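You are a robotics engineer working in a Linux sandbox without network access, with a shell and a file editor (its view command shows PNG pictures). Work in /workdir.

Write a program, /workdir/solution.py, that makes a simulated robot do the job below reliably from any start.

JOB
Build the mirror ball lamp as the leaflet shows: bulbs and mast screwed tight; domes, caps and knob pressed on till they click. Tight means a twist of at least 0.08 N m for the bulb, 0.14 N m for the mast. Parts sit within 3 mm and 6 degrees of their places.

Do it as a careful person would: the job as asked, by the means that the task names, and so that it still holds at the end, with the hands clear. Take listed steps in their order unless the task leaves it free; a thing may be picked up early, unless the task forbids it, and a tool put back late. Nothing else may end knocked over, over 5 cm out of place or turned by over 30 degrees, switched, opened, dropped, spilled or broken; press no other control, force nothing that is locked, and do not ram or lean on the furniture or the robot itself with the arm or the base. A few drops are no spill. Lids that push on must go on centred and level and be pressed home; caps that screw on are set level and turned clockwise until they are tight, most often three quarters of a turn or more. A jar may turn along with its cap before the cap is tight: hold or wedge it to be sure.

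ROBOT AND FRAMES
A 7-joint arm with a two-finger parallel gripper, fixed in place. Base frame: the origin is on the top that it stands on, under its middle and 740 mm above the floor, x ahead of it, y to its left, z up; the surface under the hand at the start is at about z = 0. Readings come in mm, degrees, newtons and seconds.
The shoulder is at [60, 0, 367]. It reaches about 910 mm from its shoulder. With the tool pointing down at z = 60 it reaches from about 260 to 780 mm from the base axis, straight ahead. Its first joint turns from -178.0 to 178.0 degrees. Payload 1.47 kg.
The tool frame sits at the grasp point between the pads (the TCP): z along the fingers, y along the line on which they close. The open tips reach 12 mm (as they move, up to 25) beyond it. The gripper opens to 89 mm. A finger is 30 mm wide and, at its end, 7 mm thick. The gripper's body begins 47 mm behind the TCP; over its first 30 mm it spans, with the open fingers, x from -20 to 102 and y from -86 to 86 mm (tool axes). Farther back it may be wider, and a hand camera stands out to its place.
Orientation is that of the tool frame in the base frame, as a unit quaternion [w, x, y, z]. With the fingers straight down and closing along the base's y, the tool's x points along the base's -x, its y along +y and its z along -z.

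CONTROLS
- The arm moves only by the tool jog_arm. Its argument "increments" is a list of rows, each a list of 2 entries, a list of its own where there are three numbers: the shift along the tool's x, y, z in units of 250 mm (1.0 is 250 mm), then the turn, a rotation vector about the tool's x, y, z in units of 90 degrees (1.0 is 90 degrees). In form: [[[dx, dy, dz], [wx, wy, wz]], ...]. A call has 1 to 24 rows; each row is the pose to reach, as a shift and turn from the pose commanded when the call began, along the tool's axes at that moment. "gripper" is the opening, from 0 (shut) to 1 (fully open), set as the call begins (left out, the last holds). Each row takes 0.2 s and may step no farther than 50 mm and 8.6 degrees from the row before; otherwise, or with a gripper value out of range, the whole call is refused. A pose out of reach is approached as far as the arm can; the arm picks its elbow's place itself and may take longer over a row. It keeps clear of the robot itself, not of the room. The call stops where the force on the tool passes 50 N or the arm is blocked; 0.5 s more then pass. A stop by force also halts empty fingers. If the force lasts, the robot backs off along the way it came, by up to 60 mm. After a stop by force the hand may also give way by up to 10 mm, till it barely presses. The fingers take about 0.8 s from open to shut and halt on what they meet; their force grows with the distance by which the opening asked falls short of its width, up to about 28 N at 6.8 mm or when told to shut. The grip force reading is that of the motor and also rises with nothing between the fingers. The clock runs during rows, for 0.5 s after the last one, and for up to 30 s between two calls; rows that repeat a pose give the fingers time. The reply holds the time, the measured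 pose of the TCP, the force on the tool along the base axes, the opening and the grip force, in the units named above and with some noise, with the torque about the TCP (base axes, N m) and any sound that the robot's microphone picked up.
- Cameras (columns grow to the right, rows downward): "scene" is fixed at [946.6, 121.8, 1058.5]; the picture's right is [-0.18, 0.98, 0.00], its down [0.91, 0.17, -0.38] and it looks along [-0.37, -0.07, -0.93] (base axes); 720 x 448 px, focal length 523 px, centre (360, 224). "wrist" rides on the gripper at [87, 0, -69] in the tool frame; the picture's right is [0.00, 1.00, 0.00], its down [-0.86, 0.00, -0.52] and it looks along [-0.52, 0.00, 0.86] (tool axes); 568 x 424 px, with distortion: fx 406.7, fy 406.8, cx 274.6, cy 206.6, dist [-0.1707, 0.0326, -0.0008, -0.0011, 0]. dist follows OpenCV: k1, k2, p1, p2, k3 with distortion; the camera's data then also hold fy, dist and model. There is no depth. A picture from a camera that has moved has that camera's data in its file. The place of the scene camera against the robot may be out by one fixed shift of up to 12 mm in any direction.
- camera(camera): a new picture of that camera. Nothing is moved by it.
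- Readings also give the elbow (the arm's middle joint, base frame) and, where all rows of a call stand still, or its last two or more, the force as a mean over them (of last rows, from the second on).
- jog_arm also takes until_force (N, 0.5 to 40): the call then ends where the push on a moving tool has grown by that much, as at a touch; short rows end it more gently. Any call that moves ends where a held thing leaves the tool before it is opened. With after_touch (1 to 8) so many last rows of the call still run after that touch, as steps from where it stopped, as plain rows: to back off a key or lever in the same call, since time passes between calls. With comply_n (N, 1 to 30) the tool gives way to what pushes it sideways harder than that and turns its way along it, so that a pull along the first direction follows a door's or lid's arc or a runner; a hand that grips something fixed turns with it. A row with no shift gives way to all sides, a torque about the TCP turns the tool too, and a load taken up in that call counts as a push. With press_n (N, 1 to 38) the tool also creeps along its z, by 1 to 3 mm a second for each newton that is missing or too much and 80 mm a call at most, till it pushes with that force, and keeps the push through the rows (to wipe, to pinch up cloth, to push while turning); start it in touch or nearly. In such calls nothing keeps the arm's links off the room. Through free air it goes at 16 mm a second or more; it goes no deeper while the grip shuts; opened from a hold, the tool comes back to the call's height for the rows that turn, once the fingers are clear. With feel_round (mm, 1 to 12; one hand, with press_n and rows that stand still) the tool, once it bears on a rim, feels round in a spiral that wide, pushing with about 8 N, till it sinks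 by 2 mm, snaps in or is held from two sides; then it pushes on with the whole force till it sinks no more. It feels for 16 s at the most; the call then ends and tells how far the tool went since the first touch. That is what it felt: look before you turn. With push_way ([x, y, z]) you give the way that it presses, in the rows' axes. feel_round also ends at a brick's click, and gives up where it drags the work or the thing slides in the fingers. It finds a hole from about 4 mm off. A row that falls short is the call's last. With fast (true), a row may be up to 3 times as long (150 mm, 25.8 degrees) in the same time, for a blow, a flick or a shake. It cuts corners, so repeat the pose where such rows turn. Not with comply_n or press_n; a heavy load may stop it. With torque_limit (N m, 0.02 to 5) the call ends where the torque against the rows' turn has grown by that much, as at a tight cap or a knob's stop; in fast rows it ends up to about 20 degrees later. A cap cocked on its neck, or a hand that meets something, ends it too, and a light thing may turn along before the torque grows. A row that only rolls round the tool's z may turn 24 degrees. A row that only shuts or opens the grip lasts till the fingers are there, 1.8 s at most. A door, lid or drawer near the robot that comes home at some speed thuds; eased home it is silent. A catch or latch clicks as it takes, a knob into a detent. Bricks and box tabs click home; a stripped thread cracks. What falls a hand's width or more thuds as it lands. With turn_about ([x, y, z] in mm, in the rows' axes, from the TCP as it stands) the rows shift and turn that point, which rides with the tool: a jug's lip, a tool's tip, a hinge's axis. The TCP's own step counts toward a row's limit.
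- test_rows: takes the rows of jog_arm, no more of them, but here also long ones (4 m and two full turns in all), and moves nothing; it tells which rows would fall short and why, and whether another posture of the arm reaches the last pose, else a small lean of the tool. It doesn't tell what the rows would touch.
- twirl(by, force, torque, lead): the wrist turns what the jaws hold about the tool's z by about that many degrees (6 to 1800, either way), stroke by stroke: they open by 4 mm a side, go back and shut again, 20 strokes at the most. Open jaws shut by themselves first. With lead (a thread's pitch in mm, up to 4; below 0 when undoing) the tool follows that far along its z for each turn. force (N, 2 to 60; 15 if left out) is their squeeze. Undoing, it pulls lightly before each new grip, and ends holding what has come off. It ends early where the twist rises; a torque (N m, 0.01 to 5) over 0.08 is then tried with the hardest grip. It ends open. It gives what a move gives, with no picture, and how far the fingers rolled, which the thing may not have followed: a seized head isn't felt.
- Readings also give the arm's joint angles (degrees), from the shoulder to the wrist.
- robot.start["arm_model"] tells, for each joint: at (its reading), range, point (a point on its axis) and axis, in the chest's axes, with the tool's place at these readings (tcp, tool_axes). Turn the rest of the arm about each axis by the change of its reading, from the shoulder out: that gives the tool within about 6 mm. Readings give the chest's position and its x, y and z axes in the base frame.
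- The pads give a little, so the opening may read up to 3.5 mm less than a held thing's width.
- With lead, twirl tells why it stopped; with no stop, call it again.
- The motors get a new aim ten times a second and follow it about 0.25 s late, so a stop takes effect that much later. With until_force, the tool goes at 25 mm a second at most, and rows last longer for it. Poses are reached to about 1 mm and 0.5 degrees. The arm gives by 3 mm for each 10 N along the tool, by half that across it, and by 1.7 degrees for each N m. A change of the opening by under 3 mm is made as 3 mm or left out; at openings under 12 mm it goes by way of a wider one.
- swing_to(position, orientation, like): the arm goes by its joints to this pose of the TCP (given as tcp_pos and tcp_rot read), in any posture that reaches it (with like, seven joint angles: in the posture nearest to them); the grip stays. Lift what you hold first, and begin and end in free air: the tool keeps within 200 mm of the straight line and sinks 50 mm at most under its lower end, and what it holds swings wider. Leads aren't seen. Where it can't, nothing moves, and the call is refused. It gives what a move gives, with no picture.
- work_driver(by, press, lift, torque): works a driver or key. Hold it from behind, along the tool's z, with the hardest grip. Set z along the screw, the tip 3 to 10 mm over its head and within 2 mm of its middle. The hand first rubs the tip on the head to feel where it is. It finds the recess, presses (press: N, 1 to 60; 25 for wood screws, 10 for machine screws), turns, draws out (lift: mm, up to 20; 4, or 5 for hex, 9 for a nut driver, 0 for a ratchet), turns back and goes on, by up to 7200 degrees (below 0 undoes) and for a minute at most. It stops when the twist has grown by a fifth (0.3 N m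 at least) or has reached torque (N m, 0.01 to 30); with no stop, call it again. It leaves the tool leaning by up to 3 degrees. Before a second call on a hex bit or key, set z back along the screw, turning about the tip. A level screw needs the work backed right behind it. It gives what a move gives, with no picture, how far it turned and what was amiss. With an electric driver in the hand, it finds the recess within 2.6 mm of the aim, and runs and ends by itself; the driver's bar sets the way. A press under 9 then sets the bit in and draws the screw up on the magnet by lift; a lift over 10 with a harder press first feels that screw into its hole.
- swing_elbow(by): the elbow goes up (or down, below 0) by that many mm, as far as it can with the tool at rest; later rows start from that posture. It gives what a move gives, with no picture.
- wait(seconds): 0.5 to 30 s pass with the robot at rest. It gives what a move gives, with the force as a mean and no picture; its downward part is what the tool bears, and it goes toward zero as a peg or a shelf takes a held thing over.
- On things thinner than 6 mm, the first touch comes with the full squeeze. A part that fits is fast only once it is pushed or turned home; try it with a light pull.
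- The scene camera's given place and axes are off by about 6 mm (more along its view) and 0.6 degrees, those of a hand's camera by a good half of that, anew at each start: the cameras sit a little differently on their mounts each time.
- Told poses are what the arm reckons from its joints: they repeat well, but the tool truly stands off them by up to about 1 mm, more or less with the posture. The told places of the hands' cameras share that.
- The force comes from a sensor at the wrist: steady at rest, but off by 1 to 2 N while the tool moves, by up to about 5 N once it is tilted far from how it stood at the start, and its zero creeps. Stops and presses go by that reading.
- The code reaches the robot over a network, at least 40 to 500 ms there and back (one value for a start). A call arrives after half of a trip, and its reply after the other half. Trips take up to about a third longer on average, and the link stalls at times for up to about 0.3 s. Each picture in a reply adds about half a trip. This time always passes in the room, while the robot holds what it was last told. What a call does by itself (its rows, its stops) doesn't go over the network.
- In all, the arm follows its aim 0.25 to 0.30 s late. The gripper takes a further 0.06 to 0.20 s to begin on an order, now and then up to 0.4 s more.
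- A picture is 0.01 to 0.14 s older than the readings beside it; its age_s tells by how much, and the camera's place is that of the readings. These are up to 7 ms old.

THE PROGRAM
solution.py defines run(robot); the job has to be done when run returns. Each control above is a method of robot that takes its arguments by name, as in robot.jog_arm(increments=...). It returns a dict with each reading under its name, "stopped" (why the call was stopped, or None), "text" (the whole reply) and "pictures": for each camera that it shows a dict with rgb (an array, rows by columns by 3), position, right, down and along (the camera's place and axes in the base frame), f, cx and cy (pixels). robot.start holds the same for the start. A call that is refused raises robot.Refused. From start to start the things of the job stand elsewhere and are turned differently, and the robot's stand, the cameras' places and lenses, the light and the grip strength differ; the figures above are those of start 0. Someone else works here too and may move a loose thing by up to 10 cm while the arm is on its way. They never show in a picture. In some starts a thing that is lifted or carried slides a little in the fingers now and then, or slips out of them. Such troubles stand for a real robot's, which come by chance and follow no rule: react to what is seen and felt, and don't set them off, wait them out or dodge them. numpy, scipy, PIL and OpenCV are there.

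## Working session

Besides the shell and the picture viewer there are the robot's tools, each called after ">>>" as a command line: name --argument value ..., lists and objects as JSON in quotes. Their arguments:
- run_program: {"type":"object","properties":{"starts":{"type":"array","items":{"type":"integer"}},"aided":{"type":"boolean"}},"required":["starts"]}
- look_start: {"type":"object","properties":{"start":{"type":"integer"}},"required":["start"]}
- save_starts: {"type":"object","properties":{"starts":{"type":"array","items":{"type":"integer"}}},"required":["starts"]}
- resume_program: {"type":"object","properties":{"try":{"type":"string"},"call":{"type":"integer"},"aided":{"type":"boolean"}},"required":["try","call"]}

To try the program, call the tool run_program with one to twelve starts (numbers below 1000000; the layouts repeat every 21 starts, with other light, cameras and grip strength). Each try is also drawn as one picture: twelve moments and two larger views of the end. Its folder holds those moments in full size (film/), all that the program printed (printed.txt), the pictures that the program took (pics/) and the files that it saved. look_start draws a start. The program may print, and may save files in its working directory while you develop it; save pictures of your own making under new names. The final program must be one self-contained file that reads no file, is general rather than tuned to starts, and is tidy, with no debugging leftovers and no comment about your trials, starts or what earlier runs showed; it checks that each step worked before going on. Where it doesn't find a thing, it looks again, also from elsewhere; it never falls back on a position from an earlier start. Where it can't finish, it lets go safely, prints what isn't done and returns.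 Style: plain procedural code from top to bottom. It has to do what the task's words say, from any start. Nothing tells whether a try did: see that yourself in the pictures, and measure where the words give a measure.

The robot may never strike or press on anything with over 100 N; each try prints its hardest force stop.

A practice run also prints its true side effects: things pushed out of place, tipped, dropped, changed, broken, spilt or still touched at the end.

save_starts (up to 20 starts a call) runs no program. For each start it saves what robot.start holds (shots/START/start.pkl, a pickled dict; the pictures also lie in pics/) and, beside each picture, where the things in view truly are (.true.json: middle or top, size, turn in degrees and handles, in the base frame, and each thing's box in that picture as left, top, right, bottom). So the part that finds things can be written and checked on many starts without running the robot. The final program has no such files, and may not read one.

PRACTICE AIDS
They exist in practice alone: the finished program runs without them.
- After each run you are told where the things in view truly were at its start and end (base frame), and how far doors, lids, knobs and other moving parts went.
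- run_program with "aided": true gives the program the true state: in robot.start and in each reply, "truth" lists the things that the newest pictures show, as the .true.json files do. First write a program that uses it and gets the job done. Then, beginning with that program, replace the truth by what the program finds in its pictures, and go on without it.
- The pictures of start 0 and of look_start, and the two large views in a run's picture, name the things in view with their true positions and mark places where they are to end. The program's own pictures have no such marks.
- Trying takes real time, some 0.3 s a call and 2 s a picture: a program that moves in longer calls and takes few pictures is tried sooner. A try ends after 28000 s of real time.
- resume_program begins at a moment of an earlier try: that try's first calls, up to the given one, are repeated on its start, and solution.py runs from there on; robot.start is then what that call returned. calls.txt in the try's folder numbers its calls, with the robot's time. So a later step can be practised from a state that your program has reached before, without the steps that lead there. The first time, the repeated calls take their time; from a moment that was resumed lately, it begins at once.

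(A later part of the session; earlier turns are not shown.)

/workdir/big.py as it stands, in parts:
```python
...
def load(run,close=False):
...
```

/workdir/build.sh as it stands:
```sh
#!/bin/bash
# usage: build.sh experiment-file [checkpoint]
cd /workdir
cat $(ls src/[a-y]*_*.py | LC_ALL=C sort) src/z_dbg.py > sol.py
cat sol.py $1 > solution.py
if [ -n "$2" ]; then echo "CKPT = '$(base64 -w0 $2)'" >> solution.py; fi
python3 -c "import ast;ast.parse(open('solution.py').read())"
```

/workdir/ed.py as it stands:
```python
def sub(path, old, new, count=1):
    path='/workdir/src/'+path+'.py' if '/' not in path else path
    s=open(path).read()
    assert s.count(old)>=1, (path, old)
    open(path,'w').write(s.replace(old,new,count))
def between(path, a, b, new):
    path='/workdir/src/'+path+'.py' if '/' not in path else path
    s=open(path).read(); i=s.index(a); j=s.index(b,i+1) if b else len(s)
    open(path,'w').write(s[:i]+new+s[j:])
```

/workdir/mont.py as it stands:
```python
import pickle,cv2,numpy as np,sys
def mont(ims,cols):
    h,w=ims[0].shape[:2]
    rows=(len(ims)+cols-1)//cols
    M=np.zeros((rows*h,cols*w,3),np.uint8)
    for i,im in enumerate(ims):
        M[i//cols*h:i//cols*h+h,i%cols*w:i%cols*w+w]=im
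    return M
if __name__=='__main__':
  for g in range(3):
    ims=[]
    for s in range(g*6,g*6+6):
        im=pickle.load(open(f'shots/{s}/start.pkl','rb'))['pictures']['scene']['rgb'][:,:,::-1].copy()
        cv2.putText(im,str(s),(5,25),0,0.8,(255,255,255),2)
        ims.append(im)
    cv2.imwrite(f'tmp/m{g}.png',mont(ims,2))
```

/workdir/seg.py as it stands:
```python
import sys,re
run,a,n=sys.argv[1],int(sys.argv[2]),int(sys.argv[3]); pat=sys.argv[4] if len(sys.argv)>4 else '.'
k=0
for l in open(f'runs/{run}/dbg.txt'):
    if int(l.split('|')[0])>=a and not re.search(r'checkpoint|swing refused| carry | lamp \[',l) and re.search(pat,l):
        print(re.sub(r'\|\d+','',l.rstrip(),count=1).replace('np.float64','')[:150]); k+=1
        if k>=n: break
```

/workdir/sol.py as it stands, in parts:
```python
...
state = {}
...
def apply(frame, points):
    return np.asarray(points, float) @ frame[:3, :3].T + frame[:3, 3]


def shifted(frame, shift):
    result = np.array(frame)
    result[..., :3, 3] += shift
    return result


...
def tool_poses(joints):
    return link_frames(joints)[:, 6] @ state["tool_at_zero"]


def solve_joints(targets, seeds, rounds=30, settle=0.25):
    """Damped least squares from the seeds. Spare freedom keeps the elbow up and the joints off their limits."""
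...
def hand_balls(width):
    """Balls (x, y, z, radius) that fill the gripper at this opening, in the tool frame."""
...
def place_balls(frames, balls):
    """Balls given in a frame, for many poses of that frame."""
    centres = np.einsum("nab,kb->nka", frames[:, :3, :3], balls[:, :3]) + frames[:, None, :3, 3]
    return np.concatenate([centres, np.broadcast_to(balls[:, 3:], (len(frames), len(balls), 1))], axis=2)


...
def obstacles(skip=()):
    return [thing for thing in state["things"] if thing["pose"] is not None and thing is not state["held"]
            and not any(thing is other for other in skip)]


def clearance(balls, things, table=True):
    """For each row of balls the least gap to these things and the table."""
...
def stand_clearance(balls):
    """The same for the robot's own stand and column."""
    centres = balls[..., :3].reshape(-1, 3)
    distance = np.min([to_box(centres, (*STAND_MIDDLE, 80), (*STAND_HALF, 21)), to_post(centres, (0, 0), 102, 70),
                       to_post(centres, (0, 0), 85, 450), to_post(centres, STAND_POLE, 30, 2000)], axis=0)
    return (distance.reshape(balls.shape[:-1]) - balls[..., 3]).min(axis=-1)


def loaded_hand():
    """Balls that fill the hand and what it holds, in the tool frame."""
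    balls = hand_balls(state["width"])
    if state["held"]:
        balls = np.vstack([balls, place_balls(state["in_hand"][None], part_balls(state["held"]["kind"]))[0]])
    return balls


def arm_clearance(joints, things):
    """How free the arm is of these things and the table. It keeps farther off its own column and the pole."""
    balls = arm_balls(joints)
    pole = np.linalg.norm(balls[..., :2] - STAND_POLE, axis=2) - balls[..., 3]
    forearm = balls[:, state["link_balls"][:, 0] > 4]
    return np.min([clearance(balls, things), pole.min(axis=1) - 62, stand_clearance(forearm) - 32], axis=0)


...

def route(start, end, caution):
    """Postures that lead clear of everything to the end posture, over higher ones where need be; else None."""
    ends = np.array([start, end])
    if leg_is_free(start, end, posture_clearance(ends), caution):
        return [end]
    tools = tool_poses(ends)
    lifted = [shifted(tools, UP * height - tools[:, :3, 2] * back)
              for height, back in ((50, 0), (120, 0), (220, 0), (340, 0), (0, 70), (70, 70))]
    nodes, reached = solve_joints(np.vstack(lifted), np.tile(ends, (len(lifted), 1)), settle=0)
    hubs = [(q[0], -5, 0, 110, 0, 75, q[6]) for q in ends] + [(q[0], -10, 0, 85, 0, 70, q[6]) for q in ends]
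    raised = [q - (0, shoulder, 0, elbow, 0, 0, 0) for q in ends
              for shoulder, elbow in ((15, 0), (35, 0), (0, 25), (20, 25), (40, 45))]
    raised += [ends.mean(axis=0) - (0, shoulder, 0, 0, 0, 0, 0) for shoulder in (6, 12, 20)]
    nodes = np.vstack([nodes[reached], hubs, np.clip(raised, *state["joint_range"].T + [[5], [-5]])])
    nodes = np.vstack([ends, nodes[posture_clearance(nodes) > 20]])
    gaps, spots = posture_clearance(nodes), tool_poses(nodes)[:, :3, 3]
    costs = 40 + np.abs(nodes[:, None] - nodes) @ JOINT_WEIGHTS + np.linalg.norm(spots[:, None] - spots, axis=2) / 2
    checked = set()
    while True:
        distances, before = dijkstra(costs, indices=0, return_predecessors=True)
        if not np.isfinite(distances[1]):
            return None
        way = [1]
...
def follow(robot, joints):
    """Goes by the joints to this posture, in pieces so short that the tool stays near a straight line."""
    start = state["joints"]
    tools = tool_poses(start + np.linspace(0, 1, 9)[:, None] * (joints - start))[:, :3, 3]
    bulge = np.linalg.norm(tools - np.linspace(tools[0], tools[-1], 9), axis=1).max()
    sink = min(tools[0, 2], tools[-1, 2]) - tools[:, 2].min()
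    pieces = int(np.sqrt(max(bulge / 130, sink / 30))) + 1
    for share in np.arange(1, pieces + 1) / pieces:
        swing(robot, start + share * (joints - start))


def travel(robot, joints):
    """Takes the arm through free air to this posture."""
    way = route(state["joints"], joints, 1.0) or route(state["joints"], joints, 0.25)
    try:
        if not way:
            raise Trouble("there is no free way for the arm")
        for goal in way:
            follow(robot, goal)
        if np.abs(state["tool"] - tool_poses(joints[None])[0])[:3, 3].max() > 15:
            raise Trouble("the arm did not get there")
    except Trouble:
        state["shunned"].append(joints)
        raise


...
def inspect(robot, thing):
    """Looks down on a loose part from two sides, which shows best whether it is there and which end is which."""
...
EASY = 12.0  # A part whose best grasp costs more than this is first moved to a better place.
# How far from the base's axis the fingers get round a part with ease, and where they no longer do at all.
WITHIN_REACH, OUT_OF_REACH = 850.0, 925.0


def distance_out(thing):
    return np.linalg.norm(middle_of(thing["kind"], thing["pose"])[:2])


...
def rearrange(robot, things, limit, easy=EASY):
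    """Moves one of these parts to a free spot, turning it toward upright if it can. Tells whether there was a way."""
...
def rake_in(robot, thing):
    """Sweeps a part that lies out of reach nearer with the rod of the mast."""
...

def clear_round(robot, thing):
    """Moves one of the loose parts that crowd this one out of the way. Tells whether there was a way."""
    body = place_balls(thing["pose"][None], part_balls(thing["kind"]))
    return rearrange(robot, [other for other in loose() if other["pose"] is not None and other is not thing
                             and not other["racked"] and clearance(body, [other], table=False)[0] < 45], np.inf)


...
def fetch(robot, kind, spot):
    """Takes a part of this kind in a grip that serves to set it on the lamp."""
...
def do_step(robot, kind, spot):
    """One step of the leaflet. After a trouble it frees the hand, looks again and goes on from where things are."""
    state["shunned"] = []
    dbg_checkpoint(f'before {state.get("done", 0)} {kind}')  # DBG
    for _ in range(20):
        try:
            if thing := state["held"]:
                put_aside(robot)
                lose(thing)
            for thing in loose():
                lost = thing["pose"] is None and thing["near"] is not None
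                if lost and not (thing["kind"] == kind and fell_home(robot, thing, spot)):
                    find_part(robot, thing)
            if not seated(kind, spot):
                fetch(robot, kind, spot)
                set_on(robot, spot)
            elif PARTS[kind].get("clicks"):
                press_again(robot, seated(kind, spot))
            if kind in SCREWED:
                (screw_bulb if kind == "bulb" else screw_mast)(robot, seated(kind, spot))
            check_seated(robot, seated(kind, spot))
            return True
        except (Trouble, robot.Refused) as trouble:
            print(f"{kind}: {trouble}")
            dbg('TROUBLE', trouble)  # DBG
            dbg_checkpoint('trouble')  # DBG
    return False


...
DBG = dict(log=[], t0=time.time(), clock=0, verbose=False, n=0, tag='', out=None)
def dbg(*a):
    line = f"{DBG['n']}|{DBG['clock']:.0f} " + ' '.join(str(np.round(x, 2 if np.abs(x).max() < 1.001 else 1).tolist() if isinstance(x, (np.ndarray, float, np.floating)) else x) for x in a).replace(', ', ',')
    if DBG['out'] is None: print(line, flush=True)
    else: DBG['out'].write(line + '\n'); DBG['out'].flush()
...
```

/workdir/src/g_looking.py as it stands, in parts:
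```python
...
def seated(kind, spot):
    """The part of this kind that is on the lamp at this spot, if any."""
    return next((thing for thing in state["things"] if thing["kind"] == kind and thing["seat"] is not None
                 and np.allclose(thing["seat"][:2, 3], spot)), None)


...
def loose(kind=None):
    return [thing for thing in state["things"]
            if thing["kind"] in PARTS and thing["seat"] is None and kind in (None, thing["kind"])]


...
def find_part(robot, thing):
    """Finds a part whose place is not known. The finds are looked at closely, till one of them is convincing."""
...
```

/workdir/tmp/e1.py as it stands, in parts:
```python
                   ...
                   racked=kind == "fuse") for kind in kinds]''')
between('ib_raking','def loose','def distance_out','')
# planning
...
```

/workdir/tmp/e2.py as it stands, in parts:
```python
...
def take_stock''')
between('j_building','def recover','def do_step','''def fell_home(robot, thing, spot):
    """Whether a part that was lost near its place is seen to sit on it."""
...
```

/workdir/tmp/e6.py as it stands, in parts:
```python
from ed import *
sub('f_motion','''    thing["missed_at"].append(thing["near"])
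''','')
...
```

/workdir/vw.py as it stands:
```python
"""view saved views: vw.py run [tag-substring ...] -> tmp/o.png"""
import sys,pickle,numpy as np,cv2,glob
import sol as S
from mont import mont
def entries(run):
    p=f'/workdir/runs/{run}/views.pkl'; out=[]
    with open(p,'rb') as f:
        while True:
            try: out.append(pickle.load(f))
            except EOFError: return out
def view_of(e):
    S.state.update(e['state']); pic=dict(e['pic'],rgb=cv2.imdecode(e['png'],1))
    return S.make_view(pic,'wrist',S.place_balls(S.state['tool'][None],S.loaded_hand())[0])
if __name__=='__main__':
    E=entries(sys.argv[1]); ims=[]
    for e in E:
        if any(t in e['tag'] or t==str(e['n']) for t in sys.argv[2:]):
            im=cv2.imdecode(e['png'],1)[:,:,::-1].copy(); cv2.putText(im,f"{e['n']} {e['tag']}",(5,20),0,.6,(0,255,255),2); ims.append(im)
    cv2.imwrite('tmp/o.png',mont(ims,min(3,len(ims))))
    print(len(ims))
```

```bash
cd /workdir; export PYTHONPATH=.:$PYTHONPATH; cat > tmp/far.py <<'EOF'
import pickle, glob, re, numpy as np, sol as S
seen={}
for d in sorted(glob.glob('runs/03[0-6]_start*')+glob.glob('runs/040_start*'))[::-1]:
    n=int(d.split('start')[1])%21
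    c=sorted(glob.glob(d+'/ckpt_*.pkl'),key=lambda p:int(re.findall(r'ckpt_(\d+)',p)[0]))
    if n in seen or not c: continue
    st=pickle.load(open(c[0],'rb'))[1]; S.state.update(st)
    seen[n]=[(t['kind'],int(S.distance_out(t))) for t in st['things'] if t['pose'] is not None and t['kind'] in S.PARTS and ('dome' in t['kind'] or t['kind'] in('collar','ball','top cap')) and S.distance_out(t)>700]
for n in sorted(seen): print(n,seen[n])
EOF
python3 tmp/far.py; cat drops.py | head -30; grep -h -A8 "DROP" runs/037_start*/dbg.txt | grep -E "DROP|found" | cut -c1-110 | head -70
```

```text
0 [('yellow dome', 738), ('collar', 726), ('ball', 751), ('top cap', 852)]
1 [('yellow dome', 831), ('collar', 709), ('ball', 844)]
2 [('collar', 740), ('ball', 744), ('top cap', 784)]
3 [('green dome', 710)]
4 [('yellow dome', 800), ('collar', 754)]
5 [('collar', 763), ('ball', 858), ('top cap', 755)]
6 [('yellow dome', 820)]
7 [('collar', 762)]
8 [('yellow dome', 777), ('collar', 804), ('ball', 877), ('top cap', 802)]
9 [('collar', 832), ('ball', 782), ('top cap', 836)]
10 [('yellow dome', 742)]
11 [('blue dome', 740), ('green dome', 709)]
12 [('yellow dome', 715), ('top cap', 733)]
13 [('collar', 797), ('ball', 750)]
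14 [('yellow dome', 727), ('collar', 858), ('ball', 897), ('top cap', 804)]
15 [('ball', 825)]
16 [('top cap', 810)]
17 [('ball', 812)]
18 [('yellow dome', 811), ('collar', 747), ('ball', 807), ('top cap', 872)]
19 [('yellow dome', 749), ('ball', 773)]
20 [('yellow dome', 884), ('collar', 796), ('ball', 723), ('top cap', 714)]
"""drops.py RUN: per step with a drop or failure: where it fell, outcome"""
import sys,glob,re,pickle,numpy as np,collections
from vw import entries
import sol as S
NAME={'knob':'speed knob','top cap':'tip cap','ball':'mirror ball'}
for d in sorted(glob.glob(f'runs/{sys.argv[1]}_start*')):
    L=open(d+'/dbg.txt').read().splitlines(); E=entries(d[5:]); print('##',d[5:])
    idx=[i for i,l in enumerate(L) if 'checkpoint before' in l]+[len(L)]
    for a,b in zip(idx,idx[1:]):
        seg=L[a:b]; tr=[l.split('TROUBLE ')[1] for l in seg if 'TROUBLE' in l]
        dr=[l for l in seg if ' DROP ' in l]
        if not dr and len(tr)<3: continue
        kind=L[a].split(' ',4)[4]; where=''
        if dr:
            n=int(dr[0].split('|')[0]); n2=int(L[b-1].split('|')[0]); p=np.array(eval(re.search(r'\[.*\]',dr[0])[0])); k=dr[0].split('DROP ')[1].split(' [')[0]
            e0=[e for e in E if e['n']>n][0]
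            others=[S.middle_of(k,t['pose']) for t in e0['state']['things'] if t['kind']==k and t['pose'] is not None]
            for e in E:
                if n<e['n']<=n2:
                    c=[t for t in e['truth'] or [] if t['name']==NAME.get(k,k) and all(np.linalg.norm(np.array(t['centre'])-o)>12 for o in others)]
                    if c:
                        t=c[0]; q=np.array(t['centre']); l=S.apply(S.inverse(e['state']['lamp']['pose']),q)
                        where=f"{k if k!=kind else ''} z{p[2]:.0f} went {np.linalg.norm((q-p)[:2]):.0f} r{np.hypot(*q[:2]):.0f} lamp{l.round().astype(int).tolist()} tilt{t['tilt']}"; break
            else: where=f'z{p[2]:.0f} never seen'
        c=collections.Counter(re.sub(r'the |is |\b'+kind+r'\b','',t)[:22].strip() for t in tr if 'dropped' not in t and 'FAILED' not in t)
        print(' ','FAIL' if any('FAILED' in t for t in tr) else 'ok  ',L[a].split('|')[0],kind,where.replace(', ',','),'|',', '.join(f'{v}x {k}' for k,v in c.items()))
40|98 DROP fuse [573.1,182.7,126.8] tilt 4.6
308|611 DROP fuse cap [705.3,297.9,125.0] tilt 2.0
997|1935 DROP reflector [550.9,-7.0,116.4] tilt 3.9
1244|2580 DROP bulb [557.0,-15.4,93.9] tilt 44.4
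1310|2793 DROP bulb [530.6,-188.7,120.9] tilt 90.8
1851|3967 DROP mast [536.8,161.1,171.3] tilt 46.8
38|75 DROP fuse [297.6,-575.5,83.7] tilt 1.9
481|885 DROP knob [313.8,-507.8,133.2] tilt 1.3
744|1304 DROP fuse cap [498.2,-416.7,212.9] tilt 20.3
1140|1944 DROP reflector [175.9,-291.7,112.6] tilt 8.2
1203|2043 DROP reflector [139.0,-470.4,125.2] tilt 5.9
1418|2530 DROP bulb [103.1,-495.2,75.4] tilt 89.7
1495|2721 DROP bulb [171.6,-407.4,118.1] tilt 88.9
1539|2857 DROP mast [58.5,-353.0,167.4] tilt 94.3
1929|3538 DROP collar [265.6,-559.9,237.3] tilt 9.1
1994|3652 DROP top cap [387.3,-442.6,205.2] tilt 11.2
34|83 DROP fuse [538.6,177.3,135.0] tilt 6.1
374|758 DROP knob [612.4,215.5,117.4] tilt 5.2
428|850 DROP fuse cap [507.5,284.7,144.9] tilt 2.8
553|1132 DROP reflector [375.1,100.2,126.8] tilt 8.4
1022|2154 DROP mast [319.8,-160.6,78.5] tilt 94.3
1135|2578 DROP bulb [481.9,52.4,129.3] tilt 68.9
1261|2944 DROP mast [384.1,-196.8,134.0] tilt 98.0
2209|4790 DROP collar [425.8,143.3,239.6] tilt 0.24
2693|5697 DROP top cap [610.5,195.3,141.9] tilt 2.1
41|75 DROP fuse [669.6,209.3,71.8] tilt 0.9
426|873 DROP knob [535.0,417.6,93.5] tilt 16.1
601|1174 DROP fuse cap [548.5,331.9,94.5] tilt 0.05
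1125|2324 DROP yellow dome [574.8,318.7,284.3] tilt 53.6
1284|2603 DROP collar [507.8,354.1,284.4] tilt 12.0
1347|2703 DROP top cap [602.6,382.4,185.8] tilt 0.68
45|100 DROP fuse [610.5,7.5,121.2] tilt 4.3
640|1176 DROP fuse cap [565.6,77.5,188.7] tilt 18.3
1368|2487 DROP reflector [430.4,-127.5,149.0] tilt 10.6
1410|2568 DROP reflector [478.2,30.1,116.2] tilt 4.3
1655|3218 DROP bulb [411.6,-173.5,166.6] tilt 79.1
1862|3672 DROP mast [629.9,302.3,115.7] tilt 94.5
2026|4090 DROP green dome [298.6,-41.4,100.9] tilt 9.4
2255|4498 DROP collar [730.3,66.0,158.1] tilt 0.13
44|84 DROP fuse [700.6,65.6,137.3] tilt 5.4
470|778 DROP mast [209.2,-340.0,76.9] tilt 94.1
523|855 DROP fuse cap [662.8,194.1,201.0] tilt 18.0
707|1194 DROP reflector [554.9,-122.6,127.5] tilt 5.8
896|1724 DROP mast [201.1,-349.5,87.6] tilt 94.2
1231|2282 DROP collar [694.4,233.6,188.9] tilt 3.8
1286|2375 DROP ball [630.2,145.7,205.4] tilt 4.9
2020|3496 DROP top cap [579.7,157.5,223.1] tilt 5.2
```

```bash
cd /workdir; export PYTHONPATH=.:$PYTHONPATH; python3 - <<'EOF'
from ed import *
sub('ib_raking', '''# How far from the base's axis the fingers get round a part with ease, and where they no longer do at all.
WITHIN_REACH, OUT_OF_REACH = 850.0, 925.0
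''', '''# Distances from the base's axis: up to which a part has room to roll and still be reached,
# up to which the fingers get round it with ease, and from which they no longer do at all.
AT_HAND, WITHIN_REACH, OUT_OF_REACH = 780.0, 850.0, 925.0
''')
sub('ib_raking', '''def clear_round(robot, thing):''', '''def bring_near(robot, thing):
    """Brings a part in from the edge of reach, while the mast is still free to rake for it."""
    if thing["pose"] is None:
        find_part(robot, thing)
    for _ in range(2):
        if distance_out(thing) < AT_HAND:
            return
        reachable = distance_out(thing) < OUT_OF_REACH
        if reachable and not thing["ends_known"]:
            inspect(robot, thing)
        dbg('near', thing['kind'], distance_out(thing))  # DBG
        if not (reachable and rearrange(robot, [thing], 2 * EASY)) and distance_out(thing) > WITHIN_REACH:
            rake_in(robot, thing)


def clear_round(robot, thing):''')
sub('j_building', '''    for _ in range(20):
        try:
            if thing := state["held"]:''', '''    for attempt in range(20):
        try:
            if thing := state["held"]:''')
sub('j_building', '''            if not seated(kind, spot):
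                fetch(robot, kind, spot)''', '''            if not seated(kind, spot):
                for thing in loose():
                    if kind == "mast" and thing["kind"] != "mast" and attempt < 10:
                        bring_near(robot, thing)
                fetch(robot, kind, spot)''')
sub('f_motion', '''def route(start, end, caution):
    """Postures that lead clear of everything to the end posture, over higher ones where need be; else None."""''', '''def route(start, end, caution, scatter=0):
    """Postures that lead clear of everything to the end posture, over higher ones where need be; else None.

    scatter: so many more postures round each end, picked at random, may serve as well.
    """''')
sub('f_motion', '''    nodes = np.vstack([nodes[reached], hubs, np.clip(raised, *state["joint_range"].T + [[5], [-5]])])
''', '''    raised += list(np.random.default_rng(len(state["shunned"])).normal(np.repeat(ends, scatter, axis=0), 14))
    nodes = np.vstack([nodes[reached], hubs, np.clip(raised, *state["joint_range"].T + [[5], [-5]])])
''')
sub('f_motion', '''    way = route(state["joints"], joints, 1.0) or route(state["joints"], joints, 0.25)
''', '''    start = state["joints"]
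    way = route(start, joints, 1.0) or route(start, joints, 0.25) or route(start, joints, 0.25, 80)
''')
EOF
./build.sh empty.py; cat >> tmp/t141.py <<'EOF'
import time
sh=list(state['shunned'])
for k,g in enumerate(sh[:8]):
    state['shunned']=sh[:k]; t=time.time()
    w=S.route(state['joints'],g,.25,80)
    print(k,round(time.time()-t,1),None if w is None else [(x.round().tolist(), S.tool_poses(x[None])[0,:3,3].round().tolist()) for x in w[:-1]])
EOF
python3 tmp/t141.py | tail -8; cat t_route.py | head -40
```

```text
0 0.8 [([-16.0, -18.0, 59.0, 163.0, 22.0, 31.0, 7.0], [299.0, 163.0, 145.0])]
1 0.8 [([-30.0, -2.0, 56.0, 169.0, 48.0, 20.0, -12.0], [278.0, 103.0, 89.0]), ([-88.0, -4.0, 10.0, 166.0, 8.0, 10.0, -27.0], [123.0, -314.0, 127.0])]
2 1.7 [([-17.0, -28.0, 69.0, 165.0, 35.0, 41.0, 22.0], [250.0, 151.0, 136.0])]
3 1.4 [([-26.0, 2.0, 65.0, 150.0, 24.0, 17.0, 29.0], [380.0, 265.0, 170.0])]
4 1.3 [([-26.0, -15.0, 60.0, 167.0, 53.0, 40.0, -2.0], [245.0, 150.0, 117.0]), ([-80.0, 5.0, 16.0, 154.0, -5.0, 45.0, -128.0], [160.0, -220.0, 107.0])]
5 0.5 [([-12.0, 0.0, -6.0, 162.0, -5.0, 37.0, -135.0], [268.0, -75.0, 99.0])]
6 0.7 [([-37.0, -2.0, 51.0, 169.0, 36.0, 25.0, -3.0], [270.0, 68.0, 85.0]), ([-83.0, 2.0, 5.0, 150.0, 4.0, 27.0, 8.0], [139.0, -360.0, 142.0])]
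7 1.4 [([-3.0, -0.0, 40.0, 154.0, 64.0, 20.0, 12.0], [355.0, 236.0, 150.0])]
import sys,glob,pickle,time,numpy as np
import sol_old, sol
T=[]
for p in sorted(glob.glob('tmp/travels*.pkl')):
    with open(p,'rb') as f:
        while True:
            try: b,st=pickle.load(f)
            except Exception: break
            st.pop('empty_view',None)
            if st['held'] or len(T)%4==0: T.append((b,st))
for S in (sol_old,sol):
    R=[]; t0=time.time()
    for b,st in T:
        S.state.update(st); s=st['joints']
        way=S.route(s,b,1.0); c=1
        if not way: way=S.route(s,b,.25); c=0
        if not way: print('none'); continue
        qs=np.vstack([a+np.linspace(0,1,12)[:,None]*(w-a) for a,w in zip([s]+way,way)])
        P=S.tool_poses(qs)[:,:3,3]; r=np.hypot(P[:,0],P[:,1])
        R.append((bool(st['held']),len(way),c,P[:,2].max(),P[:,2].max()-max(P[0,2],P[-1,2]),np.linalg.norm(np.diff(P,axis=0),axis=1).sum(),r.max()-max(r[0],r[-1]),P[:,2].mean()))
    R=np.array(R,float); H=R[R[:,0]>0]
    print(S.__name__,len(H),'t',round(time.time()-t0),'legs',np.bincount(H[:,1].astype(int)),'cautious',H[:,2].mean().round(2))
    print(np.percentile(H[:,3:],[50,75,90,97,100],axis=0).round())
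```

```bash
cd /workdir; for a in "133 326 14" "135 100 14" "136 250 34" "137 425 62" "139 345 34" "139 615 24"; do set -- $a; echo "## $1"; python3 seg.py 040_start$1 $2 $3 | cut -c1-135; done
```

```text
## 133
328 refit bulb [0.12,0.41,-0.73] turn 1.9 score 0.88 of 0.72 err -
334 grip bulb 0.0 expected 25.6 F [-0.2,-0.4,0.1]
336 TROUBLE the fingers did not close on the bulb
341 assign bulb [0.84] [570.0,-110.6,13.5] err -
345 close bulb 0.92 [570.1,-110.1,14.4] err -
345 found bulb 0.92 [570.1,-110.1,14.4] err -
345 ===== bulb NONE 580.6
345 rearrange c5.5/sl90/tilt8/o14 (0,0,14,57.8,0.0)
348 refit bulb [1.3,-0.6,1.2] turn 3.3 score 0.74 of 0.75 err -
353 grip bulb 58.1 expected 57.8 F [-0.4,-0.1,0.4]
357 held bulb foot [-0.1,-1.2,-1.1] turn 0.27 [0.8,0.73,0.74,0.74,0.71,0.71,0.67,0.67] err -
360    . z 28.6 F [-0.5,0.0,0.6] T [0.01,-0.05,0.01] w 58.1 {'stopped': 'row 15: touch'}
360 put bulb [-0.07,-0.59,0.73] [-0.3,-0.1,0.6]
362 ===== bulb c5.6/sl70/tilt22/o18 466.9
## 135
100 refit fuse cap [-0.71,0.89,0.02] turn 0.06 score 0.92 of 0.75 err -
107 grip fuse cap 0.0 expected 24.0 F [-0.3,-0.2,-0.1]
109 TROUBLE the fingers did not close on the fuse cap
113 assign fuse cap [0.79] [688.1,241.2,13.3] err -
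117 close fuse cap 0.9 [687.8,241.1,13.3] err -
117 found fuse cap 0.9 [687.8,241.1,13.3] err -
117 ===== fuse cap c2.9/sl-0/tilt0/o18 728.8
120 refit fuse cap [-0.28,-0.13,-0.01] turn 0.04 score 0.92 of 0.75 err -
125 grip fuse cap 23.5 expected 24.0 F [-0.5,-0.1,0.2]
129 held fuse cap foot [0.19,-0.08,-0.05] turn 0.34 [0.87,0.76,0.76,0.27,0.59,0.72,0.56,0.4] err -
135    . z 80.7 F [-0.3,-0.2,0.3] T [0.0,-0.05,0.0] w 23.5 {'stopped': 'row 17: touch'}
135 down [0.6,67.9,50.4] [-0.1,-0.3,0.4]
136    . z 79.2 F [-6.5,-2.8,16.3] T [-0.05,0.13,-0.07] w 23.5 {'heard': 'snap'}
136 press 15 [0.2,67.9,48.9] [-6.3,-2.9,16.4]
## 136
250 held bulb foot [0.14,0.04,0.02] turn 0.01 [0.99,0.87,0.87,0.87,0.44,0.78,0.52,0.72] err -
256    . z 114.1 F [-0.3,-0.3,0.6] T [0.1,-0.02,-0.05] w 25.5 {'stopped': 'row 9: touch'}
256 down [-69.8,55.2,59.7] [0.0,0.3,1.0]
262 seated bulb [0.06,-0.05,0.02] [0.14,0.78,1.0] err -
264 seated bulb [-0.48,0.23,0.11] [0.2,0.76,1.0] err -
266 seated bulb [-0.46,0.15,0.07] [0.19,0.78,1.0] err -
266 TROUBLE the bulb is not seen in its place
267 seated bulb [0.55,0.46,-0.16] [0.2,0.71,1.0] err -
269 seated bulb [-0.02,0.26,-0.14] [0.13,0.9,1.0] err -
271 seated bulb [-0.27,-0.52,-0.13] [0.15,0.75,1.0] err -
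272 seated bulb [0.13,0.55,0.22] [0.32,0.83,1.0] err -
274 seated bulb [0.17,0.16,0.03] [0.2,0.77,1.0] err -
276 seated bulb [-0.0,0.06,-0.01] [0.13,0.91,1.0] err -
280 assign bulb [0.84] [194.2,-316.0,13.5] err -
284 close bulb 0.92 [193.9,-315.9,13.6] err -
284 found bulb 0.92 [193.9,-315.9,13.6] err -
284 ===== bulb c5.9/sl60/tilt34/o18 370.7
287 refit bulb [0.9,-5.2,0.6] turn 2.8 score 0.77 of 0.75 err -
294 grip bulb 25.5 expected 25.6 F [0.1,-0.3,0.5]
298 held bulb foot [-0.1,-1.9,0.3] turn 3.5 [0.79,0.79,0.83,0.74,0.67,0.54,0.46,0.49] err -
304    . z 113.4 F [-0.3,-2.3,-0.4] T [-0.15,0.04,0.0] w 25.2 {'stopped': 'row 6: touch'}
310 down [-68.3,52.3,61.6] [-0.1,-2.7,0.3]
311    . z 108.0 F [0.3,-0.8,0.6] T [-0.04,0.06,0.06] w 25.2 {'stopped': 'row 3: touch'}
311 down [-69.4,53.7,58.8] [0.2,-0.4,0.3]
317 seated bulb [0.07,0.03,-0.1] [0.6,1.0,1.0] err -
321    . z 103.9 F [-0.3,-0.3,0.2] T [0.05,-0.06,0.02] w 38.4 {'stopped': 'the twist at the wrist rose to the torque asked for','finger
321 twirled 6.1
323 seated bulb [0.13,0.02,-0.18] [0.73,1.0,1.0] err -
323 ===== bulb c9.3/sl60/tilt35/o18 370.7
327 refit bulb [-1.1,0.4,-0.1] turn 0.57 score 0.76 of 0.75 err -
331 grip bulb 25.5 expected 25.6 F [0.0,-0.4,0.3]
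337 held bulb foot [0.46,-0.24,0.01] turn 0.05 [0.86,0.79,0.8,0.78,0.65,0.75,0.43,0.76] err -
340    . z 100.6 F [0.1,0.1,1.1] T [0.01,0.07,0.03] w 25.5 {'stopped': 'row 12: touch'}
340 down [70.6,54.8,55.7] [-0.1,0.2,0.6]
## 137
427 grip mast 29.6 expected 30.0 F [0.2,-1.8,0.5]
428 twist 0.06 [0.1,-3.3,-0.2]
429 twist 0.03 [0.1,-3.2,-0.4]
430 twist 0.03 [-0.3,-3.6,-0.3]
431 twist 0.03 [-0.3,-3.7,0.1]
432 twist 0.04 [0.0,-3.3,-0.4]
433 twist 0.02 [-0.1,-4.1,-0.3]
434 twist 0.04 [0.3,-3.2,-0.4]
435 twist 0.02 [-0.8,-3.5,-0.3]
436 twist 0.01 [-0.8,-3.7,-0.3]
437 twist 0.03 [0.2,-3.5,-0.4]
438 twist -0.01 [-0.8,-3.2,-0.1]
439 twist 0.02 [0.1,-2.9,-0.1]
440 twist 0.0 [-0.9,-3.5,-0.2]
441 twist -0.04 [-0.5,-3.7,-0.3]
443 nut c7.8/sl-30/tilt30/o18
447 seated mast [1.0,0.0,-0.6] [0.78,1.0,0.74] err -
452 grip mast 29.6 expected 30.0 F [0.0,0.4,0.7]
453 twist 0.0 [0.0,-1.7,-0.1]
454 twist 0.0 [-0.1,-2.2,-0.2]
455 twist 0.03 [-0.2,-1.7,0.1]
456 twist 0.05 [-0.5,-2.2,0.0]
457 twist 0.08 [-0.6,-2.4,-0.2]
458 twist 0.11 [-0.3,-1.0,-0.3]
459 twist 0.13 [-0.5,-2.0,-0.2]
460 twist 0.17 [-0.3,-1.6,-0.3]
461 twist 0.22 [0.2,-0.7,-0.3]
462 twist 0.22 [2.9,-0.9,-0.4]
463 twist 0.25 [2.6,-0.9,-0.2]
464 twist 0.25 [2.9,-0.9,-0.2]
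465 twist 0.24 [0.7,-0.5,-0.2]
466 twist 0.2 [0.3,-0.5,-0.1]
468 TROUBLE the mast did not become tight
472 seated mast [0.25,0.31,-0.17] [0.78,1.0,1.0] err -
475    . z 206.4 F [0.0,0.0,0.2] T [-0.01,0.03,0.01] w 12.7 {'fingers rolled': 1080.0,'strokes': 7}
475 twirled 1.0
476 nut c8.1/sl-30/tilt30/o18
480 seated mast [1.0,0.0,-0.7] [0.79,1.0,0.74] err -
486 grip mast 30.0 expected 30.0 F [0.0,-1.3,0.5]
487 twist 0.16 [0.7,-1.8,-0.1]
488 twist 0.14 [1.8,-2.0,0.0]
489 twist 0.23 [2.4,-1.6,-0.1]
490 twist 0.28 [2.8,-1.8,0.1]
493 seated mast [1.5,-0.2,-0.8] [0.73,1.0,0.72] err -
493 ===== blue dome c2.0/sl-0/tilt0/o18 740.9
497 refit blue dome [-4.6,-0.1,0.1] turn 0.01 score 0.15 of 0.46 err -
502 refit blue dome [2.5,0.5,0.0] turn 0.04 score 0.35 of 0.46 err -
506    . z 65.8 F [-0.8,0.3,2.2] T [-0.06,0.01,-0.02] w 67.6 {'stopped': 'row 7: touch'}
507 TROUBLE the fingers met something on their way to the part
511 assign blue dome [0.68] [745.0,-160.0,25.0] err -
515 close blue dome 0.82 [745.5,-160.7,24.9] err -
515 found blue dome 0.82 [745.5,-160.7,24.9] err -
515 ===== blue dome c9.2/sl-50/tilt42/o18 762.7
519 refit blue dome [-0.0,1.1,0.2] turn 0.44 score 0.74 of 0.75 err -
526 grip blue dome 50.4 expected 50.0 F [-0.1,0.1,0.1]
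531 held blue dome foot [-0.2,0.2,-1.3] turn 0.12 [0.99,0.89,0.8,0.4,0.77,0.85,0.62,0.26] err -
537    . z 95.1 F [-0.6,-0.4,1.6] T [-0.04,0.05,-0.01] w 50.4 {'stopped': 'row 20: touch'}
537 down [-69.7,55.6,42.3] [-0.4,-0.5,1.5]
538 press 15 [-69.9,55.3,41.9] [-8.1,0.6,16.1]
546 pull 3.4 [-0.6,0.7,0.0] fast False
547    . z 93.6 F [-9.7,1.9,22.9] T [0.23,0.37,0.04] w 50.4 {'heard': 'snap'}
547 press 24 [-69.9,56.0,40.9] [-9.5,1.8,22.8]
## 139
346 seated bulb [0.18,0.08,0.08] [0.79,0.72,1.0] err -
346 ===== bulb NONE 582.5
346 rearrange c12.3/sl-60/tilt14/o5 (-20,0,5,(25.6),0.8309877155424314)
350 refit bulb [-0.07,0.68,0.24] turn 10.1 score 0.92 of 0.75 err -
354 grip bulb 29.6 expected 25.6 F [-0.3,-0.1,1.6]
356 TROUBLE the fingers did not close on the bulb
360 assign bulb [0.77] [570.4,116.1,13.5] err -
364 close bulb 0.85 [570.8,116.3,13.1] err -
364 found bulb 0.85 [570.8,116.3,13.1] err -
364 ===== bulb NONE 582.5
364 rearrange c10.4/sl90/tilt10/o9 (8,5,9,57.8,0.0)
369 refit bulb [0.34,0.6,0.33] turn 1.2 score 0.8 of 0.75 err -
373 grip bulb 58.0 expected 57.8 F [-1.0,0.1,1.1]
377 held bulb foot [0.07,-0.55,-0.53] turn 0.01 [0.43,0.33,0.35,0.35,0.31,0.31,0.28,0.27] err -
380    . z 33.8 F [-0.4,0.5,1.7] T [-0.04,-0.16,0.01] w 58.0 {'stopped': 'row 15: touch'}
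380 put bulb [-0.34,-0.64,0.51] [0.1,0.2,1.4]
382 ===== bulb c5.5/sl70/tilt22/o18 386.7
385 refit bulb [-5.2,-0.1,0.0] turn 8.2 score 0.04 of 0.75 err -
390 refit bulb [-0.5,2.0,-0.0] turn 8.0 score 0.09 of 0.75 err -
390 TROUBLE the bulb is not where it was
394 assign bulb [0.84] [135.1,-346.6,13.5] err -
398 close bulb 0.85 [135.3,-347.2,13.6] err -
398 found bulb 0.85 [135.3,-347.2,13.6] err -
398 ===== bulb c5.8/sl70/tilt23/o18 372.6
401 refit bulb [1.1,0.3,0.4] turn 3.4 score 0.92 of 0.75 err -
407 grip bulb 25.6 expected 25.6 F [-0.5,0.4,0.9]
411 held bulb foot [-0.3,1.0,0.5] turn 0.09 [0.63,0.59,0.63,0.6,0.57,0.55,0.43,0.18] err -
417    . z 103.1 F [-0.8,0.2,1.4] T [0.03,-0.09,0.02] w 25.6 {'stopped': 'row 10: touch'}
417 down [-70.0,-56.0,57.4] [-0.1,-0.3,0.5]
423 seated bulb [-0.24,0.09,-0.11] [0.65,1.0,1.0] err -
426    . z 100.6 F [-0.9,0.3,0.9] T [-0.02,-0.13,0.01] w 38.0 {'stopped': 'the twist at the wrist rose to the torque asked for','finger
426 twirled 7.7
428 seated bulb [0.08,0.05,0.03] [0.79,0.96,1.0] err -
428 ===== mast c6.9/sl70/tilt24/o18 615.6
## 139
615 pull 0.0 [1.8,0.2,-4.0] fast True
619 seated yellow dome [0.16,0.3,0.06] [0.81,0.8,1.0] err -
626 refit red dome [1.0,-0.7,0.0] turn 0.61 score 0.82 of 0.58 err -
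626 ===== red dome NONE 254.6
626 rearrange c5.7/sl-110/tilt22/o14 (0,0,14,(50.0),0.0)
629 refit red dome [0.77,-0.42,-0.07] turn 0.35 score 0.8 of 0.58 err -
630    . z 69.6 F [-0.4,0.4,2.1] T [0.0,-0.11,0.04] w 64.4 {'stopped': 'row 10: touch'}
631 TROUBLE a move was stopped: stopped in row 10: the force on the tool changed by as much as was asked; the commanded pose now lies o
636 assign red dome [0.67] [245.4,66.3,25.0] err -
641 close red dome 0.73 [245.3,67.4,25.1] err -
641 found red dome 0.73 [245.3,67.4,25.1] err -
641 ===== red dome NONE 254.4
641 rearrange c6.3/sl120/tilt32/o14 (-10,0,14,(50.0),0.0)
645 refit red dome [0.76,-0.15,-0.06] turn 0.37 score 0.84 of 0.73 err -
651 grip red dome 49.6 expected 50.0 F [-0.2,0.2,1.1]
654 held red dome foot [0.1,0.75,0.0] turn 0.39 [1.0,0.9,0.9,0.9,0.9,0.9,0.7,0.7] err -
657    . z 34.5 F [-0.3,0.8,1.6] T [-0.02,-0.13,0.03] w 49.6 {'stopped': 'row 15: touch'}
657 put red dome [0.11,0.63,-0.47] [0.0,0.4,1.0]
659 ===== red dome c5.7/sl60/tilt30/o18 385.7
664 refit red dome [0.4,3.1,0.0] turn 0.1 score 0.8 of 0.73 err -
670 grip red dome 50.4 expected 50.0 F [-0.4,0.3,1.1]
676 held red dome foot [0.32,0.06,0.12] turn 0.92 [0.96,0.66,0.75,0.73,0.62,0.55,0.54,0.2] err -
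682    . z 90.4 F [-0.4,0.4,2.9] T [-0.19,-0.09,0.04] w 50.4 {'stopped': 'row 20: touch'}
682 down [-69.9,-54.9,43.4] [0.1,-0.3,1.8]
```

```bash
cd /workdir; export PYTHONPATH=.:$PYTHONPATH; cat vw.py vw2.py | head -50; python3 - <<'EOF'
import glob,re
rows=[]
for d in sorted(glob.glob('runs/03[2-7]_start*')+glob.glob('runs/040_start*')):
    try: L=open(d+'/dbg.txt').read().splitlines()
    except OSError: continue
    kind=None; last=None
    for l in L:
        m=re.search(r' held (\S+)',l)
        if m: kind=m[1]; last=None
        m=re.search(r' (down|felt) \[(.*?)\]',l)
        if m and kind=='bulb': last=[float(x) for x in m[2].split(',')]
        m=re.search(r' seated bulb \[.*?\] \[(.*?),',l)
        if m and last: rows.append((last[2],float(m[1]),d[5:],l.split('|')[0])); last=None
import numpy as np
h=np.array([r[0] for r in rows]); print(len(h),np.histogram(h,np.arange(52,62))[0])
for r in rows:
    if r[0]>59 or r[1]<0.4: print(r)
EOF
```

```text
"""view saved views: vw.py run [tag-substring ...] -> tmp/o.png"""
import sys,pickle,numpy as np,cv2,glob
import sol as S
from mont import mont
def entries(run):
    p=f'/workdir/runs/{run}/views.pkl'; out=[]
    with open(p,'rb') as f:
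        while True:
            try: out.append(pickle.load(f))
            except EOFError: return out
def view_of(e):
    S.state.update(e['state']); pic=dict(e['pic'],rgb=cv2.imdecode(e['png'],1))
    return S.make_view(pic,'wrist',S.place_balls(S.state['tool'][None],S.loaded_hand())[0])
if __name__=='__main__':
    E=entries(sys.argv[1]); ims=[]
    for e in E:
        if any(t in e['tag'] or t==str(e['n']) for t in sys.argv[2:]):
            im=cv2.imdecode(e['png'],1)[:,:,::-1].copy(); cv2.putText(im,f"{e['n']} {e['tag']}",(5,20),0,.6,(0,255,255),2); ims.append(im)
    cv2.imwrite('tmp/o.png',mont(ims,min(3,len(ims))))
    print(len(ims))
"""vw2.py run:n run:n ... -> tmp/o.png (small)"""
import sys,cv2
from vw import entries
from mont import mont
ims=[]; C={}
for a in sys.argv[1:]:
    run,n=a.split(':'); 
    if run not in C: C={run:entries(run)}
    e=min(C[run],key=lambda e:abs(e['n']-int(n)))
    im=cv2.imdecode(e['png'],1)[:,:,::-1].copy(); cv2.putText(im,f"{run[9:]}:{e['n']} {e['tag']}",(5,20),0,.7,(0,255,255),2); ims.append(cv2.resize(im,None,fx=.75,fy=.75,interpolation=cv2.INTER_AREA))
cv2.imwrite('tmp/o.png',mont(ims,min(3,len(ims))))
103 [ 2  2  9 30 28 23  2  6  0]
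(59.3, 0.74, '036_start122', '309')
(59.9, 0.68, '036_start123', '302')
(59.1, 0.62, '036_start124', '363')
(59.9, 0.75, '036_start128', '258')
(49.3, 0.13, '037_start4', '1799')
(59.7, 0.69, '040_start134', '384')
(59.7, 0.14, '040_start136', '262')
```

```bash
cd /workdir; export PYTHONPATH=.:$PYTHONPATH; python3 vw2.py 040_start136:250 040_start136:262 040_start136:264 040_start136:280 040_start139:626 040_start139:629; python3 seg.py 040_start136 236 8; python3 - <<'EOF'
import pickle, numpy as np, sol as S
from vw import entries
np.set_printoptions(precision=1, suppress=True, linewidth=150)
n, st = pickle.load(open('runs/040_start139/ckpt_631.pkl','rb'))
e=[e for e in entries('040_start139') if e['n']==629][0]
S.state.update(e['state']); state=S.state
tool=state['tool']; tool=S.shifted(tool,tool[:3,2]*50); print(tool, state['joints'])
q,_=S.solve_joints(tool[None],state['joints'][None],settle=0)
hand=S.place_balls(tool[None], S.loaded_hand())
print('stand',S.stand_clearance(hand), 'arm', S.arm_clearance(q,S.obstacles()))
for t in S.obstacles():
    c=S.clearance(hand,[t],False)[0]
    if c<40: print(t['kind'],c)
EOF
sed -n '632,636p' runs/040_start139/calls.txt
```

```text
236    . z 113.3 F [0.0,-0.2,1.4] T [0.07,0.04,-0.07] w 25.5 {'stopped': 'row 7: touch'}
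236 down [-69.9,55.6,65.0] [-0.2,0.3,1.7]
237    . z 113.3 F [-0.1,-0.2,1.0] T [0.08,0.04,-0.07] w 25.5 {'stopped': 'row 3: touch'}
237 down [-69.9,55.7,65.0] [-0.3,0.3,1.3]
238    . z 103.6 F [-0.4,-0.6,1.0] T [0.05,0.02,-0.06] w 25.5 {'stopped': 'row 8: it sank and bears again,or is held from two sides','the tool went si
238 felt [-73.7,53.0,55.6] [-0.6,-0.1,1.3]
239    . z 103.6 F [-0.3,-0.4,0.8] T [0.04,0.02,-0.07] w 25.5 {'stopped': 'row 3: touch'}
239 down [-73.6,52.9,55.6] [-0.5,0.1,1.1]
[[  0.8   0.4  -0.4 286.4]
 [  0.4  -0.9   0.   77.4]
 [ -0.3  -0.2  -0.9  66.6]
 [  0.    0.    0.    1. ]] [  8.    3.9   5.4 153.4   7.9  44.5 -18.5]
stand [117.7] arm [56.8]
lamp 16.97950631310433
reflector 33.24629782504589
bulb 25.607165634095942
bulb 32.00068499330743
mast 17.798706027657204
blue dome 12.811060108221476
red dome 14.907514689477106
632 1412.6 s swing_to
633 1414.9 s swing_to
634 1415.0 s camera
635 1417.1 s swing_to
636 1417.2 s camera
```

View /workdir/tmp/o.png

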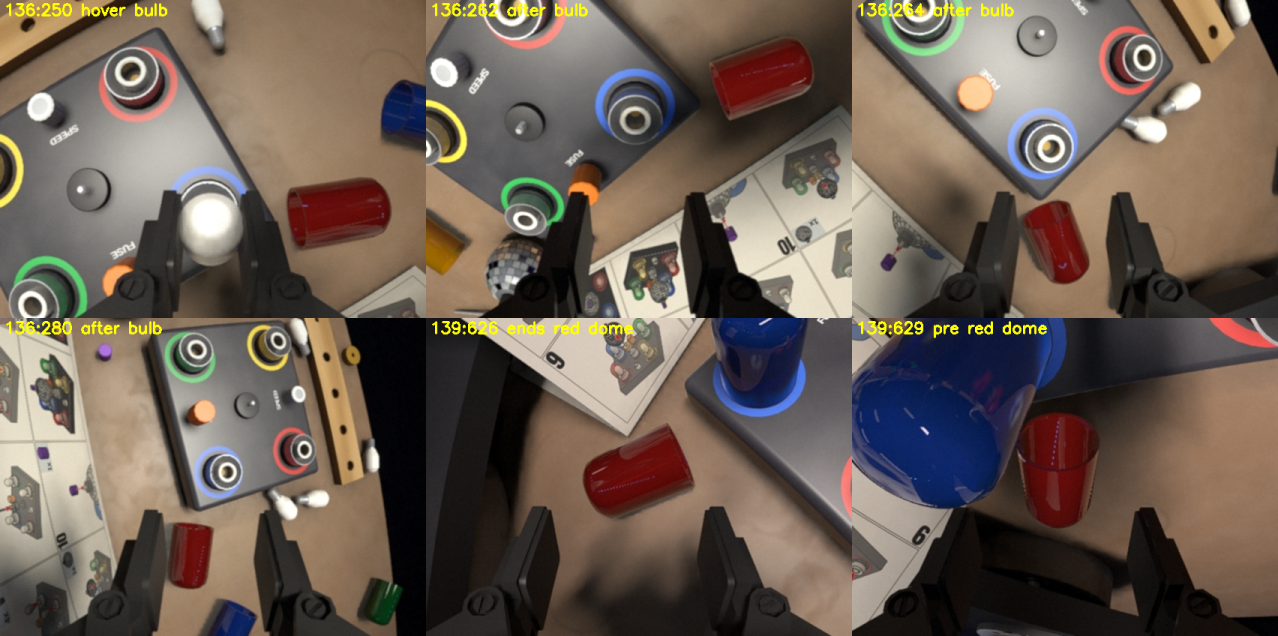

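```bash
cd /workdir; export PYTHONPATH=.:$PYTHONPATH; python3 seg.py 040_start136 222 5; sed -n '/^def cover/,/^def /p' src/d_pictures.py; python3 - <<'EOF'
import pickle, numpy as np, sol as S, itertools
from vw import entries
np.set_printoptions(precision=1, suppress=True, linewidth=150)
e=[e for e in entries('040_start139') if e['n']==629][0]
S.state.update(e['state']); state=S.state
t0=state['tool']
blue=[t for t in state['things'] if t['kind']=='blue dome']
m=state['camera_mount']; print(m)
for d in range(0,60,5):
    tool=S.shifted(t0,t0[:3,2]*d)
    hb=S.hand_balls(state['width'])
    g=S.clearance(S.place_balls(tool[None],hb)[0][:,None],S.obstacles(),False)
    box=np.array([[*S.apply(m,[x,y,z]),0] for x in np.linspace(-21,21,7) for y in np.linspace(-21,21,7) for z in (0,-11,-23)])
    gb=S.clearance(S.place_balls(tool[None],box)[0][:,None],S.obstacles(),False)
    print(d,round(tool[2,3],1),g.min().round(1),hb[g.argmin()],'box',gb.min().round(1),box[gb.argmin()])
EOF
```

```text
224    . z 113.6 F [-0.2,-0.1,1.3] T [0.08,0.07,-0.05] w 25.5 {'stopped': 'row 6: touch'}
224 down [-70.1,55.2,65.5] [-0.4,0.3,1.7]
225    . z 113.6 F [0.2,-0.1,1.4] T [0.06,0.07,-0.03] w 25.5 {'stopped': 'row 3: touch'}
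225 down [-70.1,55.2,65.5] [0.0,0.3,1.8]
226    . z 104.5 F [-0.2,-0.1,0.1] T [0.04,0.11,-0.03] w 25.5 {'stopped': 'row 8: it sank and bears again,or is held from two sides','the tool went si
def cover(view, balls):
    """The mask of the pixels that these balls cover."""
    mask = np.zeros(view["hidden"].shape, np.uint8)
    depths = (balls[:, :3] - view["pose"][:3, 3]) @ view["pose"][:3, 2]
    for pixel, radius, depth in zip(project(view, balls[:, :3]), balls[:, 3], depths):
        if depth > 3 * radius:
            cv2.circle(mask, (round(pixel[0]), round(pixel[1])), round(radius * view["lens"][0, 0] / depth + 2), 1, -1)
    return mask.astype(bool)


def sample(image, pixels):
[[ -0.   -0.9  -0.5  89.2]
 [  1.   -0.   -0.    2.6]
 [  0.   -0.5   0.9 -75. ]
 [  0.    0.    0.    1. ]]
0 112.9 7.6 [ 92.   0. -79.  20.] box 0.7 [113.1 -18.3 -87.3   0. ]
5 108.3 8.3 [ 92.   0. -79.  20.] box -0.1 [113.1 -18.3 -87.3   0. ]
10 103.6 9.1 [ 92.   0. -79.  20.] box -0.8 [119.1 -18.3 -83.7   0. ]
15 99.0 10.0 [ 92.   0. -79.  20.] box -2.7 [119.1 -18.3 -83.7   0. ]
20 94.4 10.9 [ 92.   0. -79.  20.] box -1.4 [119.1 -18.3 -83.7   0. ]
25 89.8 12.0 [ 92.   0. -79.  20.] box 0.5 [119.1 -18.3 -83.7   0. ]
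30 85.1 13.1 [ 92.   0. -79.  20.] box 2.4 [119.1 -18.3 -83.7   0. ]
35 80.5 14.2 [ 92.   0. -79.  20.] box 4.3 [119.1 -18.3 -83.7   0. ]
40 75.9 14.8 [  5.  -41.2 -27.   11. ] box 5.9 [119.1 -11.3 -83.7   0. ]
45 71.2 15.0 [  0. -30. -68.  23.] box 7.3 [119.1 -11.3 -83.7   0. ]
50 66.6 12.8 [  0. -30. -68.  23.] box 8.9 [119.1 -11.3 -83.7   0. ]
55 62.0 10.8 [  0. -30. -68.  23.] box 10.5 [119.1 -11.3 -83.7   0. ]
```

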